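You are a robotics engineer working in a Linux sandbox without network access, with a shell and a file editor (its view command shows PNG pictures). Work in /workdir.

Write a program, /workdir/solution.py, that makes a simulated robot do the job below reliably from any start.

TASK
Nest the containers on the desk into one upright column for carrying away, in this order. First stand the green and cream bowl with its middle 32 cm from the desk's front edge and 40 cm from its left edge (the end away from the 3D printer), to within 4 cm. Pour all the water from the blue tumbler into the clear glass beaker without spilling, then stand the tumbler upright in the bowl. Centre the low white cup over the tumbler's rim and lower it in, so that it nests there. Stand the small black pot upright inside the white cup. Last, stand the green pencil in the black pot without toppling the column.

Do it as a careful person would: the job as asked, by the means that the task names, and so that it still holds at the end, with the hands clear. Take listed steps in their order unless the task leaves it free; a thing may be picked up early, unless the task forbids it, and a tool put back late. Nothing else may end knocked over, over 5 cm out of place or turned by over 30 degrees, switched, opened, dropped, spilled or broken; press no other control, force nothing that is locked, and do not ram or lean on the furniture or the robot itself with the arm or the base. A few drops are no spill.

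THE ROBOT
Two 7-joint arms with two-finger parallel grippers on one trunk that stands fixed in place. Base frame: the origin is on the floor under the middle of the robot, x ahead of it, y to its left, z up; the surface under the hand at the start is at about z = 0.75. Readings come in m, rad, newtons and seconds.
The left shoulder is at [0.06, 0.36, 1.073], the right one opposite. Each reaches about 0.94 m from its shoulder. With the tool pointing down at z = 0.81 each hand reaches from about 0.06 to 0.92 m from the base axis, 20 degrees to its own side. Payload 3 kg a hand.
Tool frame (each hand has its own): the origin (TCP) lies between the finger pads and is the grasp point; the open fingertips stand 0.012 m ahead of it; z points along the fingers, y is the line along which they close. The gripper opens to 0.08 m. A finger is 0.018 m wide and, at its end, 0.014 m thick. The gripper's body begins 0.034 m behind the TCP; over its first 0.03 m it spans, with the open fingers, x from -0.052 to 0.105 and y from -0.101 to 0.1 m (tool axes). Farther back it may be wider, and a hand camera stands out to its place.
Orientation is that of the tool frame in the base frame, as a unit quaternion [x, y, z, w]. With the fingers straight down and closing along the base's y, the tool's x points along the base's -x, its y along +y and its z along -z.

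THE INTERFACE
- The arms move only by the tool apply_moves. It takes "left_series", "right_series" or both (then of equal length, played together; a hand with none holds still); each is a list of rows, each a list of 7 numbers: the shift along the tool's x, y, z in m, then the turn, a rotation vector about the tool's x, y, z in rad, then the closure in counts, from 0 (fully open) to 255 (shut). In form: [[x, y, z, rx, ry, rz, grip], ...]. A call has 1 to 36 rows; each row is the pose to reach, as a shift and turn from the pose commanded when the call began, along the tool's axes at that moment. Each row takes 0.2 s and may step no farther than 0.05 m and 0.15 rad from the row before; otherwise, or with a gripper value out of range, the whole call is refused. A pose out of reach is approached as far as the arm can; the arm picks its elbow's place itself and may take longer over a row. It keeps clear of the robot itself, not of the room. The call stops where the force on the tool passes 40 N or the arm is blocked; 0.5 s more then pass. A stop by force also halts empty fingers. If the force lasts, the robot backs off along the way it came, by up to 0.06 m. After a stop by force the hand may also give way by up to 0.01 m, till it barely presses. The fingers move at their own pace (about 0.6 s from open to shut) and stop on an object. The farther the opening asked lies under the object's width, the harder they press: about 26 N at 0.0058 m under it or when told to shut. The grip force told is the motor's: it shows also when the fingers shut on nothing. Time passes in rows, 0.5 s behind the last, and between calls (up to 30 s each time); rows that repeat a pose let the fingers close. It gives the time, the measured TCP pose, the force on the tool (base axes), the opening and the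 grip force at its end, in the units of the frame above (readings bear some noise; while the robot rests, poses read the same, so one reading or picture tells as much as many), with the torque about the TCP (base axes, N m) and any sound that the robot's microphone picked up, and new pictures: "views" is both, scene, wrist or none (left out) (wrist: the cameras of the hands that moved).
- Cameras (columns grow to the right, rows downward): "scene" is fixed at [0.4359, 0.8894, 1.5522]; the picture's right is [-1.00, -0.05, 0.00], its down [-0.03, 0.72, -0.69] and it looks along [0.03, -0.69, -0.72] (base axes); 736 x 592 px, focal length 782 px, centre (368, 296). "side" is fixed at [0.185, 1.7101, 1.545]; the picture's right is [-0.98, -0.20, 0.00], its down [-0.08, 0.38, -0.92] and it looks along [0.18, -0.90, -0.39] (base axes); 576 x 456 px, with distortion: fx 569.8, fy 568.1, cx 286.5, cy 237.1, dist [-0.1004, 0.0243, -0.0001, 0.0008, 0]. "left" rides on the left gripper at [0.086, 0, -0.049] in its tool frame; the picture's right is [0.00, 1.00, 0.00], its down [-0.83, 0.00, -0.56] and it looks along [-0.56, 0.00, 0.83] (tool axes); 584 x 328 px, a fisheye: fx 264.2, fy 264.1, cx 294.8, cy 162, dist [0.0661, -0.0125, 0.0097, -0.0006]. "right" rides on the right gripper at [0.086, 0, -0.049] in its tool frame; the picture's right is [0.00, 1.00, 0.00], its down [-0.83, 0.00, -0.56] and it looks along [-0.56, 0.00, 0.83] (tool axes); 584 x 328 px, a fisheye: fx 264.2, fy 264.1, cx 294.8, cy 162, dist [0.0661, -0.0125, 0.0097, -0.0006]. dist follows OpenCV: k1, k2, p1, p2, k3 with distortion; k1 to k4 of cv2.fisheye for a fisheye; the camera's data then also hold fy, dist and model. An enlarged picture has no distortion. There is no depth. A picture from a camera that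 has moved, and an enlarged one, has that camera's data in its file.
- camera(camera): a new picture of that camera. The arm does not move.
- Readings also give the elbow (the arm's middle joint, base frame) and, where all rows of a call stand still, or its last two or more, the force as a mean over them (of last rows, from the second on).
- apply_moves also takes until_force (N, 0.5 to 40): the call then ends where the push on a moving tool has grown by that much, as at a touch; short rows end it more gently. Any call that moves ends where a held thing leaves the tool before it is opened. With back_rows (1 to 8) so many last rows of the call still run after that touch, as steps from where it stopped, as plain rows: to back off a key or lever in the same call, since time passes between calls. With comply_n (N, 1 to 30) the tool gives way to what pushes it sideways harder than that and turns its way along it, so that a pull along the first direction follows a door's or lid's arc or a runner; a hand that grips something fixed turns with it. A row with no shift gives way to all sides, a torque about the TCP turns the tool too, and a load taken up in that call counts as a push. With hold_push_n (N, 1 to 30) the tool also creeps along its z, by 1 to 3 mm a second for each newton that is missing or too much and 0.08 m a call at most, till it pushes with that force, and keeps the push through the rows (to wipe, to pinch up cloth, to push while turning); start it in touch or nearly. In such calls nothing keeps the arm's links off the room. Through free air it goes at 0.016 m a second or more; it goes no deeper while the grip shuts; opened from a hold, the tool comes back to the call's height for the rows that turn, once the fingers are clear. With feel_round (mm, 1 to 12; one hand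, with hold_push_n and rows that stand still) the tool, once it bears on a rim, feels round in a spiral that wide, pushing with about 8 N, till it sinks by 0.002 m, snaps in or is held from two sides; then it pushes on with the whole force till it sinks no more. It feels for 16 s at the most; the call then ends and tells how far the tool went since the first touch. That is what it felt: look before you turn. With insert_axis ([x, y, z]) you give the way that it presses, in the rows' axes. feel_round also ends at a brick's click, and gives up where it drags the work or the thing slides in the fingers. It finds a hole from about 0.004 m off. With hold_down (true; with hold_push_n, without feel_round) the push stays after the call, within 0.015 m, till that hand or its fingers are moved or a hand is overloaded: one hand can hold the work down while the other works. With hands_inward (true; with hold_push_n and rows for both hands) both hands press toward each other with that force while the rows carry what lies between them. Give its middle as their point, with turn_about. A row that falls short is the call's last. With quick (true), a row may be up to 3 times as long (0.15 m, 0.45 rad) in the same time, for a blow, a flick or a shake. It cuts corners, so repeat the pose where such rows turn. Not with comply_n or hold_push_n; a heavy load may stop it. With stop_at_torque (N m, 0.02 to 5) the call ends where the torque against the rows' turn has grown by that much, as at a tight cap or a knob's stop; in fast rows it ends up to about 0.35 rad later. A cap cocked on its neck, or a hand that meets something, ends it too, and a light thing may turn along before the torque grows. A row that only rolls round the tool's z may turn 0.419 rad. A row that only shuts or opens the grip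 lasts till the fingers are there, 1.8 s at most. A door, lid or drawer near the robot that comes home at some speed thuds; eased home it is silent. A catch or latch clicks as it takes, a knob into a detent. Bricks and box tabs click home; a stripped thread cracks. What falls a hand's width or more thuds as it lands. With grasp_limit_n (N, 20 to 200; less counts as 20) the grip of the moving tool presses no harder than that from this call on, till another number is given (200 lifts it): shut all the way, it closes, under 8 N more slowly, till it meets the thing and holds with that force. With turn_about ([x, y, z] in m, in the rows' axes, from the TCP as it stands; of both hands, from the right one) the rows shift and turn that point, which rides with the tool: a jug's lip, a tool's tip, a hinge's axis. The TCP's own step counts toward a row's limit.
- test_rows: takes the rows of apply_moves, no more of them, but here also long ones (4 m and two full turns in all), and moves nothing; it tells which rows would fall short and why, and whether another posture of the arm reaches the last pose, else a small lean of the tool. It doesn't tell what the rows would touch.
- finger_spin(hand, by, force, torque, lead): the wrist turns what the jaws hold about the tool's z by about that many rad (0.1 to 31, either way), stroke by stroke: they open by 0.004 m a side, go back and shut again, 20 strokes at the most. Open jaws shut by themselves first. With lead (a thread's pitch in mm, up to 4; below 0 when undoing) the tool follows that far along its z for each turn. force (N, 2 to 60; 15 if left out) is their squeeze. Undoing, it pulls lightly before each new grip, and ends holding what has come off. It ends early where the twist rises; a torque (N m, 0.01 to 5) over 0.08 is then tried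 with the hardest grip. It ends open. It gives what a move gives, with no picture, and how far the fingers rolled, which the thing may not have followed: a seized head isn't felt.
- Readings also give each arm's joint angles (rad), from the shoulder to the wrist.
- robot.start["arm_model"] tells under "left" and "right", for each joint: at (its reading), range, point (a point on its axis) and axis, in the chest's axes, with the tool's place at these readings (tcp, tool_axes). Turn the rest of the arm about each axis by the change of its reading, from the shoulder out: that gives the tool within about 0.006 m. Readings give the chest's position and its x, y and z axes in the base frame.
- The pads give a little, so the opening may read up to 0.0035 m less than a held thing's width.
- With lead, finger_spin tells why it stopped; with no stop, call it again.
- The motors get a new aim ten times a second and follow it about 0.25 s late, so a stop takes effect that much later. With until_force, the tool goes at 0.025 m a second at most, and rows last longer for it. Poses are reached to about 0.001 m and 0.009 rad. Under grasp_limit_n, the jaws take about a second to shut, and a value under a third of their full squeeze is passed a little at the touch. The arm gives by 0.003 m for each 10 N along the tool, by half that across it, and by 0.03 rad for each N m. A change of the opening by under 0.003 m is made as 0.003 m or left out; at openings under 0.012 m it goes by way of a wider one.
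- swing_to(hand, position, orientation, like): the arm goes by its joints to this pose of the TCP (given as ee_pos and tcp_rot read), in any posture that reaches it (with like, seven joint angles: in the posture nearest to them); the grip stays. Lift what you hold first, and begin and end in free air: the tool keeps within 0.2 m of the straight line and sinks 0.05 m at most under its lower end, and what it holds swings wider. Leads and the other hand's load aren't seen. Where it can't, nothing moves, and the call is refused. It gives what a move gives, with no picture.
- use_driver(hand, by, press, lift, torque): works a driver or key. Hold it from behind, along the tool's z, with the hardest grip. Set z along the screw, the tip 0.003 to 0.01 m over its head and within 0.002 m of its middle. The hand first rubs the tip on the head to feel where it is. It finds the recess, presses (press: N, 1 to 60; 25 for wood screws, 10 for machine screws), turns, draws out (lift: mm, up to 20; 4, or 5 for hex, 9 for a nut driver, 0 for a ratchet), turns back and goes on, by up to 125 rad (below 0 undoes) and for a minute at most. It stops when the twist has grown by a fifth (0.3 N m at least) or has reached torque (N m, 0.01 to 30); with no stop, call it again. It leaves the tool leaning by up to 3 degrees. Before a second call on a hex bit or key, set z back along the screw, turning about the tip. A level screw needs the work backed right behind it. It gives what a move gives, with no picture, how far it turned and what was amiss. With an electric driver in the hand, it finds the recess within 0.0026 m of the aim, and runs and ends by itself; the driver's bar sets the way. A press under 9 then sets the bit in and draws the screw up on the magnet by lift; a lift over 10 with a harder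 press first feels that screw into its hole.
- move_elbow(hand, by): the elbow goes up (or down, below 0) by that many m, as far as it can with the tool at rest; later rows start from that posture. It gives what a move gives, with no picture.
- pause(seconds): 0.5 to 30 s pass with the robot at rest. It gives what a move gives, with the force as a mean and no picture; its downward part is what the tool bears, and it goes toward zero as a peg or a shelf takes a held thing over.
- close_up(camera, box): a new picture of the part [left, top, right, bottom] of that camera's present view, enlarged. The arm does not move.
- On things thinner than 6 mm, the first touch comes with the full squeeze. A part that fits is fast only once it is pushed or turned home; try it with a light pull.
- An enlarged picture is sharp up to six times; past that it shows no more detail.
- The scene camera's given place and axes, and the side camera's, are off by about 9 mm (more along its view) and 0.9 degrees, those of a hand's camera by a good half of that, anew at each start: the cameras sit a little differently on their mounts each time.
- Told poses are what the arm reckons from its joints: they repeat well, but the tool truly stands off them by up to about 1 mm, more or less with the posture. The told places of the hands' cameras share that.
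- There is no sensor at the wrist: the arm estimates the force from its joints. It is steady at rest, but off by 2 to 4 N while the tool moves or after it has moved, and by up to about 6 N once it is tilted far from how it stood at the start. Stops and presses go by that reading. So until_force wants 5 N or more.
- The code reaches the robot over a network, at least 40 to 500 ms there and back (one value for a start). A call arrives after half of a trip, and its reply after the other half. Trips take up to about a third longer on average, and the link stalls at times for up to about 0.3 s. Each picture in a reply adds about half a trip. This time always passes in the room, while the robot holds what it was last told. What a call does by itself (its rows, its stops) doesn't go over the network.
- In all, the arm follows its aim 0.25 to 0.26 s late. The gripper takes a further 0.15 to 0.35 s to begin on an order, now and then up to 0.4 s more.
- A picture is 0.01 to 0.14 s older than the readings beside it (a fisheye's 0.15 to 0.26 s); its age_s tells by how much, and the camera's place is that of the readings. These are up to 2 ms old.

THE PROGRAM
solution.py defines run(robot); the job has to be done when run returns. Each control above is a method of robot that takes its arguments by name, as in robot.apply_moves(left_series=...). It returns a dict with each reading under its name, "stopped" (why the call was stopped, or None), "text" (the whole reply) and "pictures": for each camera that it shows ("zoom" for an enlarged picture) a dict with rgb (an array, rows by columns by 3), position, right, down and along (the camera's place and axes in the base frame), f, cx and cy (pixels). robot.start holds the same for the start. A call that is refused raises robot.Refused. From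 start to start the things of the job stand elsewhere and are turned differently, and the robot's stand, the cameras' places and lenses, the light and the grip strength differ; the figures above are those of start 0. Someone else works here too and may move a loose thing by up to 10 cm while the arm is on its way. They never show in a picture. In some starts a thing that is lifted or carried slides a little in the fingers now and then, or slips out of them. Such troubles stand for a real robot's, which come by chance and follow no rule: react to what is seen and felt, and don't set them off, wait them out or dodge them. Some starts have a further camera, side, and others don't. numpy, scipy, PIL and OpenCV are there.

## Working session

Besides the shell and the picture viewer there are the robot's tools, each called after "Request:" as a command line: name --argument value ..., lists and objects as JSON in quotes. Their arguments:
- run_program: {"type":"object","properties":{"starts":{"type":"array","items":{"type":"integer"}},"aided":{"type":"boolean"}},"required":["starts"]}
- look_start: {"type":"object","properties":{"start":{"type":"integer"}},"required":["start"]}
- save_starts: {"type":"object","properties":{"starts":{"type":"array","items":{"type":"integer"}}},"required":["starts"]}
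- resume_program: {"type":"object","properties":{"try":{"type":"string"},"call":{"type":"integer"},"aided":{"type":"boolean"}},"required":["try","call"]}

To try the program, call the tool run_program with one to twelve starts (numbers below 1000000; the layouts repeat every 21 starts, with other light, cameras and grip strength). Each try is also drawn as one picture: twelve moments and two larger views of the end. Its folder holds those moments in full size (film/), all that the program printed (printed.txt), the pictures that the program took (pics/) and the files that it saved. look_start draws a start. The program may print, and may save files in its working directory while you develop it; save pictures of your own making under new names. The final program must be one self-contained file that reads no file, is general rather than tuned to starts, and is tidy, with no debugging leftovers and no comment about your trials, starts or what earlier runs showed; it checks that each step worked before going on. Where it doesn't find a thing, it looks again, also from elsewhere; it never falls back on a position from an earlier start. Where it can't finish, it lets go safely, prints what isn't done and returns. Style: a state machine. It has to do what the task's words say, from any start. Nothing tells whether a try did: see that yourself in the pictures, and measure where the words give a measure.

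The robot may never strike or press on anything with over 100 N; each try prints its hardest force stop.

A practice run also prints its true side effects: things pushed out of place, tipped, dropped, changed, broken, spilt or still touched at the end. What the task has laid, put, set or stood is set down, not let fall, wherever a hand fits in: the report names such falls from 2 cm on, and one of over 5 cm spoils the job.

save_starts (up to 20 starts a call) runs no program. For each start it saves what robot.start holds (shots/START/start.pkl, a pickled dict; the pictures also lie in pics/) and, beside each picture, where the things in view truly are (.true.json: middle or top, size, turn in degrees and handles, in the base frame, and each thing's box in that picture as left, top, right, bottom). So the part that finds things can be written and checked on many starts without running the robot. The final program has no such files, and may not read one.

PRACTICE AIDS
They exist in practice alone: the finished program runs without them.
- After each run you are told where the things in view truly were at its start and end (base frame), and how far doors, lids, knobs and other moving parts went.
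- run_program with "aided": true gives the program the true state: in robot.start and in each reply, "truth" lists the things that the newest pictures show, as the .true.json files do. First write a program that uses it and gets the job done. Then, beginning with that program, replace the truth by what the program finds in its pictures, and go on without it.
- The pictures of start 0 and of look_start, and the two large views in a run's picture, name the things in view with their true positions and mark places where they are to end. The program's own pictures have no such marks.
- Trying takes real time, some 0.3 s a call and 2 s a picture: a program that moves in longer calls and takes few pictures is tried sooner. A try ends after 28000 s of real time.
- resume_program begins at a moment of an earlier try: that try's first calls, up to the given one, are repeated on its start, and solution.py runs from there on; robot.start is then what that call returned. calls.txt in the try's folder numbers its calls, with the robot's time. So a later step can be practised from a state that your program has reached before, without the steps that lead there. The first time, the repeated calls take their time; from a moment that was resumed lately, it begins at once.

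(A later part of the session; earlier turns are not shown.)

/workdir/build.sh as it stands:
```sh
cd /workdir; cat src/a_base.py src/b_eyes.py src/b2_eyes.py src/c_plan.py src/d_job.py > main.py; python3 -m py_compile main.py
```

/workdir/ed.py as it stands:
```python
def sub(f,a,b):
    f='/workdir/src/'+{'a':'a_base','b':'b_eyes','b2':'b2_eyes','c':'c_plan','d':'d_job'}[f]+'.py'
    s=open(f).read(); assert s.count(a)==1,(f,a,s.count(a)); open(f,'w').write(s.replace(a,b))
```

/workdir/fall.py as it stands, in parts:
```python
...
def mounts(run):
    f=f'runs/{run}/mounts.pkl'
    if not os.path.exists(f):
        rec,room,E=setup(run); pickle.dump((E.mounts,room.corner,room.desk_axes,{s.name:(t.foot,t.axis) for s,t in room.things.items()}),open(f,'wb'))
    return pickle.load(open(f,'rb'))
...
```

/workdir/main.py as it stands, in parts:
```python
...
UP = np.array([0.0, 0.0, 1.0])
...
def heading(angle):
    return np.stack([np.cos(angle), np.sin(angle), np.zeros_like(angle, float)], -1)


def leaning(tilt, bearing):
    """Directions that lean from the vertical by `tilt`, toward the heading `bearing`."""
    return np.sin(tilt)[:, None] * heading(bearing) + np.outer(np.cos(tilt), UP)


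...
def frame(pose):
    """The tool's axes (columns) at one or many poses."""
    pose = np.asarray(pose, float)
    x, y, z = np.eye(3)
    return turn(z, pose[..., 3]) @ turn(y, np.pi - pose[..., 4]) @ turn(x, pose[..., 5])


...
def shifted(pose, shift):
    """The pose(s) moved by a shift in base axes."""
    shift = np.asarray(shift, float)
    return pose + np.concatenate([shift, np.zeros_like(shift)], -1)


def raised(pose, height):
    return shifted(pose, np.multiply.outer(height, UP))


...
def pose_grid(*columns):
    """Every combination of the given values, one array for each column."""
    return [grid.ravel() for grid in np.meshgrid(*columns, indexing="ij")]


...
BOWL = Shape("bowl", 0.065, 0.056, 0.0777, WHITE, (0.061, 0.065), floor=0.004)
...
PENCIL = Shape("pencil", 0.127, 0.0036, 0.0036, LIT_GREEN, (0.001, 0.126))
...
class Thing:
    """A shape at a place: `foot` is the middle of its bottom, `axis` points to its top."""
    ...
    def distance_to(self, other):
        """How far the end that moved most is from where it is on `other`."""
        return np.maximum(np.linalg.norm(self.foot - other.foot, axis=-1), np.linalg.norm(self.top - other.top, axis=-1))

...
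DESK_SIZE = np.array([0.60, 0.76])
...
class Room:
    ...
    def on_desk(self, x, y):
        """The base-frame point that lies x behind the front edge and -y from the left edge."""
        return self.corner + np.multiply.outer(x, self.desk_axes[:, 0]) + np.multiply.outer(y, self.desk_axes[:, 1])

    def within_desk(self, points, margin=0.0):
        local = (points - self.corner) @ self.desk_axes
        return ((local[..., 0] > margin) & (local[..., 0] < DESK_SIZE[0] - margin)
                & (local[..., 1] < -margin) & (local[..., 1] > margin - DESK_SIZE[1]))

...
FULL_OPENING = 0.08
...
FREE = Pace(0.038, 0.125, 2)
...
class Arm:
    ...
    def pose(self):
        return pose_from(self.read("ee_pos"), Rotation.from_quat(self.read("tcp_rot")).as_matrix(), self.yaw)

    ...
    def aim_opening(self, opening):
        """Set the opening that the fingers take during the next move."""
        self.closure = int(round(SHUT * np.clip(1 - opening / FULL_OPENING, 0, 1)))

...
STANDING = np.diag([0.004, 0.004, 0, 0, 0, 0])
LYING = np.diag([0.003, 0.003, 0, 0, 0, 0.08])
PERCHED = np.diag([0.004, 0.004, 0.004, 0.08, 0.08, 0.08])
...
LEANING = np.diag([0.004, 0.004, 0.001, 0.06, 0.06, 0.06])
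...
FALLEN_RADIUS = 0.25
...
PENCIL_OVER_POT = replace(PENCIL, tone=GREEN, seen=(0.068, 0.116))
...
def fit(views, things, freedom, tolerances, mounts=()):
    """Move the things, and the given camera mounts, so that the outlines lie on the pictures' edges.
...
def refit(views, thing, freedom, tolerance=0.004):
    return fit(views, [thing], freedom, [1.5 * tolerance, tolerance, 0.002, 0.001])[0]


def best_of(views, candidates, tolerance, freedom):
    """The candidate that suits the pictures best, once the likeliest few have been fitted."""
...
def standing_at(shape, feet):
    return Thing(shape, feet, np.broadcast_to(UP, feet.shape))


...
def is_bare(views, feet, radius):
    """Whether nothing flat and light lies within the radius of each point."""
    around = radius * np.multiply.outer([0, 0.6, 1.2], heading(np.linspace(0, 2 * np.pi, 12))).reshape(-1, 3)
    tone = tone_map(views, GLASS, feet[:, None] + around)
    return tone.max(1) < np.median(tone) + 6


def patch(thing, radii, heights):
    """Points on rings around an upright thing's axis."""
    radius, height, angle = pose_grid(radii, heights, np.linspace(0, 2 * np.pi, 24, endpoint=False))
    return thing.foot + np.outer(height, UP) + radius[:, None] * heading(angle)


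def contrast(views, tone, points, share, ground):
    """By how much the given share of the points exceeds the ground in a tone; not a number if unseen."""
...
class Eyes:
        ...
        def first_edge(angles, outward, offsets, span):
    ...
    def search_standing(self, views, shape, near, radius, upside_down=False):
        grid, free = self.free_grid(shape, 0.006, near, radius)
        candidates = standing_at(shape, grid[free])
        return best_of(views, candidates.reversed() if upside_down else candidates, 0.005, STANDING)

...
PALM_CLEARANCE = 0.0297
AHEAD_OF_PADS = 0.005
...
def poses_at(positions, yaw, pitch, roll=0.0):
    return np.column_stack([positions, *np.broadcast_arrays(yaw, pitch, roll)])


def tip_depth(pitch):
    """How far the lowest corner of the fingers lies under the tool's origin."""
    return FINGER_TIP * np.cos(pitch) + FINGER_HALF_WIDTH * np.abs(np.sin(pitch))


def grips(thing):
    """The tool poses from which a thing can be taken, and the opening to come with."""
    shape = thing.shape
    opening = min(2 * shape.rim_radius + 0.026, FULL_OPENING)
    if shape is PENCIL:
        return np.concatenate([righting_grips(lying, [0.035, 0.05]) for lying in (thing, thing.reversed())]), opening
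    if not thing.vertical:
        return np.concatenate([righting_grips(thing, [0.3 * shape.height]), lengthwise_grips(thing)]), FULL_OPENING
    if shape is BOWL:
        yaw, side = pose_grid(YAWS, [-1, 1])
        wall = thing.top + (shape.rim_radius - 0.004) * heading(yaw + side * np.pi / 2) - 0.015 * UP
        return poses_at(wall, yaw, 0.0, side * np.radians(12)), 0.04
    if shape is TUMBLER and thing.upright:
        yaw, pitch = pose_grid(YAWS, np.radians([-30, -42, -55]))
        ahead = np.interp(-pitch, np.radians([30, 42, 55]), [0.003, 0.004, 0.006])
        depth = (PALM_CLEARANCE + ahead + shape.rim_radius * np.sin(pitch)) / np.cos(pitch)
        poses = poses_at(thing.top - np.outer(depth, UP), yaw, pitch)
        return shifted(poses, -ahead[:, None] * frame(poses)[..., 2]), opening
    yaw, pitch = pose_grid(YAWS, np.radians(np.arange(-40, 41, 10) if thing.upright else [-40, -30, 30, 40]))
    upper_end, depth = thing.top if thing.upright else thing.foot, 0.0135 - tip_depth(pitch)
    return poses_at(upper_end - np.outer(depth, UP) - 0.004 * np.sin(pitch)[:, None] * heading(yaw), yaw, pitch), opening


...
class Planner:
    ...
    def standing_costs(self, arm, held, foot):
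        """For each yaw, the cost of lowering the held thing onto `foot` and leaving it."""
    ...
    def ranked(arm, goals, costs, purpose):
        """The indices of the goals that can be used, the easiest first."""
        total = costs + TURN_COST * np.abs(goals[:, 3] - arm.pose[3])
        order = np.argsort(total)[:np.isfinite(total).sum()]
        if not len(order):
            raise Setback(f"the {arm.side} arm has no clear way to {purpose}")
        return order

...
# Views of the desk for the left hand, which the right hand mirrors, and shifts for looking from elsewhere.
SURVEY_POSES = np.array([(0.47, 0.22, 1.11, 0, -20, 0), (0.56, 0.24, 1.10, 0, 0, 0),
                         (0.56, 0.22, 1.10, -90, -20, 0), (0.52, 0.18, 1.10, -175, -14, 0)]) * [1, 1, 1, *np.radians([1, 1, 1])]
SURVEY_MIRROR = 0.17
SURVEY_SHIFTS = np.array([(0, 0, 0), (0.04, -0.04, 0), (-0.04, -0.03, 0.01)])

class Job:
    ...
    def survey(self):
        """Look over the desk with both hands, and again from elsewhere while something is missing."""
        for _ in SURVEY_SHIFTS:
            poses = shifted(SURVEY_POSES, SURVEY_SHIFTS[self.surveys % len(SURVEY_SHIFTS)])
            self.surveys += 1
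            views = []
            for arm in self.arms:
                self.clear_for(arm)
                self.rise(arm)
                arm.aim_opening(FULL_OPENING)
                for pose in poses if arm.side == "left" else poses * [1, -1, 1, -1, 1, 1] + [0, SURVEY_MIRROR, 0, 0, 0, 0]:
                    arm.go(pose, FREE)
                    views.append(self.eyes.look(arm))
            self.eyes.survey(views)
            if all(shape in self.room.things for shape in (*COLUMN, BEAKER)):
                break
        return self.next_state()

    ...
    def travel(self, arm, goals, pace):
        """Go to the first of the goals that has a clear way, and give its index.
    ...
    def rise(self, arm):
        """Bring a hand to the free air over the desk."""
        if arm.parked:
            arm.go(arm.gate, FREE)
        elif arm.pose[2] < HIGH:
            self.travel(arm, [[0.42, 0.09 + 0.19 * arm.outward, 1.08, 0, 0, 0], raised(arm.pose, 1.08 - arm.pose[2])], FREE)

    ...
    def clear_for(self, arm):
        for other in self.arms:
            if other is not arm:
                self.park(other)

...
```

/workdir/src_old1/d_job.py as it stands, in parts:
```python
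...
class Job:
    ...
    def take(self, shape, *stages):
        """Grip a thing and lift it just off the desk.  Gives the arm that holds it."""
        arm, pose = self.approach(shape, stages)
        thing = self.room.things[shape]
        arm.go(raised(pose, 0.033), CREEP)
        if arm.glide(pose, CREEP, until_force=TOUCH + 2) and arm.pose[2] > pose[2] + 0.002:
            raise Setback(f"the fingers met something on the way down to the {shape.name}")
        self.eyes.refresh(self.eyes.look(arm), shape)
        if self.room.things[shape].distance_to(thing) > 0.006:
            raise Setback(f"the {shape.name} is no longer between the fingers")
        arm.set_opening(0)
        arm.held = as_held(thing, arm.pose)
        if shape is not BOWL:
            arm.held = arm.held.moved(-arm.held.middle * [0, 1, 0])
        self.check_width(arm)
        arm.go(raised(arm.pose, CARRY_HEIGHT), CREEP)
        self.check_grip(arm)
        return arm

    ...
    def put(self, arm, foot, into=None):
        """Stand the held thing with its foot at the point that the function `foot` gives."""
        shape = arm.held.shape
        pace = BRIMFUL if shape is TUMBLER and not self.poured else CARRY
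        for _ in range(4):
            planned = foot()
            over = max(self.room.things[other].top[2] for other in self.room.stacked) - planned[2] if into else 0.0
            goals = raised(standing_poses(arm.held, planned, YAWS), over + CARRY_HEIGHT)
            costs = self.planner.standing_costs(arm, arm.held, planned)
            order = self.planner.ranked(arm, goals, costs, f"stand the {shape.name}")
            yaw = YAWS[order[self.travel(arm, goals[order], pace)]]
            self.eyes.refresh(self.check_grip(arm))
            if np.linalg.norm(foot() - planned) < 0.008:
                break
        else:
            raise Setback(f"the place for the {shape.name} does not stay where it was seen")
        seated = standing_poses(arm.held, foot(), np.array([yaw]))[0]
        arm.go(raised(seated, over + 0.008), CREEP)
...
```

```bash
cd /workdir && cp -r src src_old4 && cat > wrap1.py <<'EOF'
from ed import sub
sub('a','''        return np.maximum(np.linalg.norm(self.foot - other.foot, axis=-1), np.linalg.norm(self.top - other.top, axis=-1))''',
'''        return np.linalg.norm([self.foot - other.foot, self.top - other.top], axis=-1).max(0)''')
sub('b','''        return [self.pose[:3] + (points + [0, self.opening / 2, 0]) * [1, side, 1] @ frame(self.pose).T for side in (1, -1)]''',
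'''        opened = points + [0, self.opening / 2, 0]
        return [self.pose[:3] + opened * [1, side, 1] @ frame(self.pose).T for side in (1, -1)]''')
sub('b','''        values = cv2.remap(cv2.transform(self.logs, np.float32([tone])), rows, None, cv2.INTER_LINEAR, borderValue=np.nan)''',
'''        image = cv2.transform(self.logs, np.float32([tone]))
        values = cv2.remap(image, rows, None, cv2.INTER_LINEAR, borderValue=np.nan)''')
sub('b2','''            change = np.linalg.solve(slopes.T * trust @ slopes + np.eye(len(state)), slopes.T * trust @ offsets - state)''','''XX''') if False else None
EOF
python3 wrap1.py; awk 'length>120 {print FILENAME": "FNR": "$0}' src/*.py
```

```text
src/b2_eyes.py: 72:     return contrast(views, tone, patch(thing, radii, heights), share, patch(bowl, [0.05, 0.06, 0.07], [BOWL.height])) > least
src/b2_eyes.py: 130:         marks = fit(views, marks, 4 * STANDING, [0.02, 0.014, 0.01, 0.007, 0.005, 0.003, 0.002, 0.001], [*self.mounts.values()])
src/b2_eyes.py: 153:         _, left = first_edge(np.array([angle]), np.pi / 2, np.arange(0.25, 0.65, 0.002), front - np.linspace(0.03, 0.5, 30))
src/b2_eyes.py: 185:         grid = self.room.on_desk(*np.meshgrid(np.arange(0.01, DESK_SIZE[0], spacing), -np.arange(0.01, DESK_SIZE[1], spacing)))
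src/b2_eyes.py: 202:             relief = ndimage.uniform_filter(np.ma.masked_invalid(edges).mean(0).filled(0), int(2.5 * shape.rim_radius / spacing))
src/b2_eyes.py: 205:         index, yaw = pose_grid(np.argsort(relief[free])[-300:], np.linspace(0, np.pi if shape is PENCIL else 2 * np.pi, 30))
src/b2_eyes.py: 232:         finds = [(on_desk, lying), (on_desk, self.search_standing(on_desk, shape, near, FALLEN_RADIUS, upside_down=True))]
src/b2_eyes.py: 249:         fitted = refit(screened, known, PERCHED if over_bowl and shape is not BOWL else STANDING if known.vertical else LYING)
src/b2_eyes.py: 275:             lean, yaw, back = pose_grid(np.radians(np.arange(0, 33, 4)), np.radians(np.arange(0, 360, 8)), [0.0, 0.006, 0.012])
src/b2_eyes.py: 276:             found = best_of(views, Thing(PENCIL_OVER_POT, seat - back[:, None] * heading(yaw), leaning(lean, yaw)), 0.003, LEANING)
src/b2_eyes.py: 279:             found = best_of(views, standing_at(shape, seat + np.column_stack(pose_grid(across, across, 0))), 0.003, STANDING)
src/c_plan.py: 49:     return poses_at(upper_end - np.outer(depth, UP) - 0.004 * np.sin(pitch)[:, None] * heading(yaw), yaw, pitch), opening
src/c_plan.py: 61:     depth = np.minimum(depth, (PALM_CLEARANCE + AHEAD_OF_PADS - thing.shape.rim_radius * np.sin(off_axis)) / np.abs(np.cos(off_axis)))
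src/d_job.py: 33:                          (0.56, 0.22, 1.10, -90, -20, 0), (0.52, 0.18, 1.10, -175, -14, 0)]) * [1, 1, 1, *np.radians([1, 1, 1])]
src/d_job.py: 120:                 for pose in poses if arm.side == "left" else poses * [1, -1, 1, -1, 1, 1] + [0, SURVEY_MIRROR, 0, 0, 0, 0]:
src/d_job.py: 223:         usable = self.room.within_desk(feet, shape.rim_radius + 0.005) & is_bare(self.eyes.overview, feet, shape.rim_radius + 0.005)
src/d_job.py: 233:         worth = np.minimum(room, 0.06 if self.room.things[shape].upright else 0.11) - 0.15 * np.linalg.norm(feet - self.room.things[shape].foot, axis=1)
src/d_job.py: 257:             self.travel(arm, [[0.42, 0.09 + 0.19 * arm.outward, 1.08, 0, 0, 0], raised(arm.pose, 1.08 - arm.pose[2])], FREE)
src/d_job.py: 284:                 pose = min(grips(self.room.things[shape])[0], key=lambda grip: np.linalg.norm(grip - pose), default=pose)
src/d_job.py: 363:             order = self.planner.ranked(arm, goals, self.planner.standing_costs(arm, arm.held, planned), f"stand the {shape.name}")
```

```bash
cd /workdir && cat > wrap2.py <<'EOF'
from ed import sub
sub('b2','''    return contrast(views, tone, patch(thing, radii, heights), share, patch(bowl, [0.05, 0.06, 0.07], [BOWL.height])) > least''',
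'''    inside = patch(bowl, [0.05, 0.06, 0.07], [BOWL.height])
    return contrast(views, tone, patch(thing, radii, heights), share, inside) > least''')
sub('b2','''        marks = fit(views, marks, 4 * STANDING, [0.02, 0.014, 0.01, 0.007, 0.005, 0.003, 0.002, 0.001], [*self.mounts.values()])''',
'''        tolerances = [0.02, 0.014, 0.01, 0.007, 0.005, 0.003, 0.002, 0.001]
        marks = fit(views, marks, 4 * STANDING, tolerances, [*self.mounts.values()])''')
sub('b2','''        _, left = first_edge(np.array([angle]), np.pi / 2, np.arange(0.25, 0.65, 0.002), front - np.linspace(0.03, 0.5, 30))''',
'''        _, left = first_edge(np.array([angle]), np.pi / 2,
                             np.arange(0.25, 0.65, 0.002), front - np.linspace(0.03, 0.5, 30))''')
sub('b2','''        grid = self.room.on_desk(*np.meshgrid(np.arange(0.01, DESK_SIZE[0], spacing), -np.arange(0.01, DESK_SIZE[1], spacing)))''',
'''        x, y = np.meshgrid(*[np.arange(0.01, size, spacing) for size in DESK_SIZE])
        grid = self.room.on_desk(x, -y)''')
sub('b2','''            relief = ndimage.uniform_filter(np.ma.masked_invalid(edges).mean(0).filled(0), int(2.5 * shape.rim_radius / spacing))''',
'''            density = np.ma.masked_invalid(edges).mean(0).filled(0)
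            relief = ndimage.uniform_filter(density, int(2.5 * shape.rim_radius / spacing))''')
sub('b2','''        index, yaw = pose_grid(np.argsort(relief[free])[-300:], np.linspace(0, np.pi if shape is PENCIL else 2 * np.pi, 30))''',
'''        headings = np.linspace(0, np.pi if shape is PENCIL else 2 * np.pi, 30)
        index, yaw = pose_grid(np.argsort(relief[free])[-300:], headings)''')
sub('b2','''        finds = [(on_desk, lying), (on_desk, self.search_standing(on_desk, shape, near, FALLEN_RADIUS, upside_down=True))]''',
'''        upended = self.search_standing(on_desk, shape, near, FALLEN_RADIUS, upside_down=True)
        finds = [(on_desk, lying), (on_desk, upended)]''')
sub('b2','''        fitted = refit(screened, known, PERCHED if over_bowl and shape is not BOWL else STANDING if known.vertical else LYING)''',
'''        freedom = PERCHED if over_bowl and shape is not BOWL else STANDING if known.vertical else LYING
        fitted = refit(screened, known, freedom)''')
sub('b2','''            lean, yaw, back = pose_grid(np.radians(np.arange(0, 33, 4)), np.radians(np.arange(0, 360, 8)), [0.0, 0.006, 0.012])
            found = best_of(views, Thing(PENCIL_OVER_POT, seat - back[:, None] * heading(yaw), leaning(lean, yaw)), 0.003, LEANING)''',
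'''            lean, yaw, back = pose_grid(np.radians(range(0, 33, 4)), np.radians(range(0, 360, 8)), [0.0, 0.006, 0.012])
            candidates = Thing(PENCIL_OVER_POT, seat - back[:, None] * heading(yaw), leaning(lean, yaw))
            found = best_of(views, candidates, 0.003, LEANING)''')
sub('b2','''            found = best_of(views, standing_at(shape, seat + np.column_stack(pose_grid(across, across, 0))), 0.003, STANDING)''',
'''            candidates = standing_at(shape, seat + np.column_stack(pose_grid(across, across, 0)))
            found = best_of(views, candidates, 0.003, STANDING)''')
sub('c','''    upper_end, depth = thing.top if thing.upright else thing.foot, 0.0135 - tip_depth(pitch)
    return poses_at(upper_end - np.outer(depth, UP) - 0.004 * np.sin(pitch)[:, None] * heading(yaw), yaw, pitch), opening''',
'''    upper_end, depth = thing.top if thing.upright else thing.foot, 0.0135 - tip_depth(pitch)
    pads = upper_end - np.outer(depth, UP) - 0.004 * np.sin(pitch)[:, None] * heading(yaw)
    return poses_at(pads, yaw, pitch), opening''')
sub('c','''    depth = np.minimum(depth, (PALM_CLEARANCE + AHEAD_OF_PADS - thing.shape.rim_radius * np.sin(off_axis)) / np.abs(np.cos(off_axis)))''',
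'''    to_palm = PALM_CLEARANCE + AHEAD_OF_PADS - thing.shape.rim_radius * np.sin(off_axis)
    depth = np.minimum(depth, to_palm / np.abs(np.cos(off_axis)))''')
sub('d','''SURVEY_POSES = np.array([(0.47, 0.22, 1.11, 0, -20, 0), (0.56, 0.24, 1.10, 0, 0, 0),
                         (0.56, 0.22, 1.10, -90, -20, 0), (0.52, 0.18, 1.10, -175, -14, 0)]) * [1, 1, 1, *np.radians([1, 1, 1])]
SURVEY_MIRROR = 0.17
''','''SURVEY_POSES = poses_at([(0.47, 0.22, 1.11), (0.56, 0.24, 1.10), (0.56, 0.22, 1.10), (0.52, 0.18, 1.10)],
                        np.radians([0, 0, -90, -175]), np.radians([-20, 0, -20, -14]))
SURVEY_MIRROR = 0.17
''')
sub('d','''            self.surveys += 1
            views = []
            for arm in self.arms:
                self.clear_for(arm)
                self.rise(arm)
                arm.aim_opening(FULL_OPENING)
                for pose in poses if arm.side == "left" else poses * [1, -1, 1, -1, 1, 1] + [0, SURVEY_MIRROR, 0, 0, 0, 0]:''',
'''            mirrored = shifted(poses * [1, -1, 1, -1, 1, 1], [0, SURVEY_MIRROR, 0])
            self.surveys += 1
            views = []
            for arm in self.arms:
                self.clear_for(arm)
                self.rise(arm)
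                arm.aim_opening(FULL_OPENING)
                for pose in poses if arm.side == "left" else mirrored:''')
sub('d','''        usable = self.room.within_desk(feet, shape.rim_radius + 0.005) & is_bare(self.eyes.overview, feet, shape.rim_radius + 0.005)''',
'''        radius = shape.rim_radius + 0.005
        usable = self.room.within_desk(feet, radius) & is_bare(self.eyes.overview, feet, radius)''')
sub('d','''        worth = np.minimum(room, 0.06 if self.room.things[shape].upright else 0.11) - 0.15 * np.linalg.norm(feet - self.room.things[shape].foot, axis=1)''',
'''        thing = self.room.things[shape]
        worth = np.minimum(room, 0.06 if thing.upright else 0.11) - 0.15 * np.linalg.norm(feet - thing.foot, axis=1)''')
sub('d','''            self.travel(arm, [[0.42, 0.09 + 0.19 * arm.outward, 1.08, 0, 0, 0], raised(arm.pose, 1.08 - arm.pose[2])], FREE)''',
'''            unwound = [0.42, 0.09 + 0.19 * arm.outward, 1.08, 0, 0, 0]
            self.travel(arm, [unwound, raised(arm.pose, 1.08 - arm.pose[2])], FREE)''')
sub('d','''                pose = min(grips(self.room.things[shape])[0], key=lambda grip: np.linalg.norm(grip - pose), default=pose)''',
'''                poses, _ = grips(self.room.things[shape])
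                pose = min(poses, key=lambda grip: np.linalg.norm(grip - pose), default=pose)''')
sub('d','''            order = self.planner.ranked(arm, goals, self.planner.standing_costs(arm, arm.held, planned), f"stand the {shape.name}")''',
'''            costs = self.planner.standing_costs(arm, arm.held, planned)
            order = self.planner.ranked(arm, goals, costs, f"stand the {shape.name}")''')
EOF
python3 wrap2.py; awk 'length>120 {print FILENAME": "FNR": "$0}' src/*.py; sh build.sh; python3 - <<'EOF'
import sys; sys.path.insert(0,'/workdir')
import main as M, numpy as np
print(M.SURVEY_POSES)
a=M.standing_at(M.CUP,np.random.rand(5,3)); b=M.Thing(M.CUP,np.zeros(3),M.UP)
print(a.distance_to(b), b.distance_to(b))
EOF
cat > solution.py <<'EOF'
import sys; sys.path.insert(0,'/workdir')
import shim
def run(robot): shim.run(robot)
EOF
```

```text
[[ 0.47        0.22        1.11        0.         -0.34906585  0.        ]
 [ 0.56        0.24        1.1         0.          0.          0.        ]
 [ 0.56        0.22        1.1        -1.57079633 -0.34906585  0.        ]
 [ 0.52        0.18        1.1        -3.05432619 -0.2443461   0.        ]]
[1.17320468 0.83502115 0.7236336  1.10351602 0.80672433] 0.0
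```

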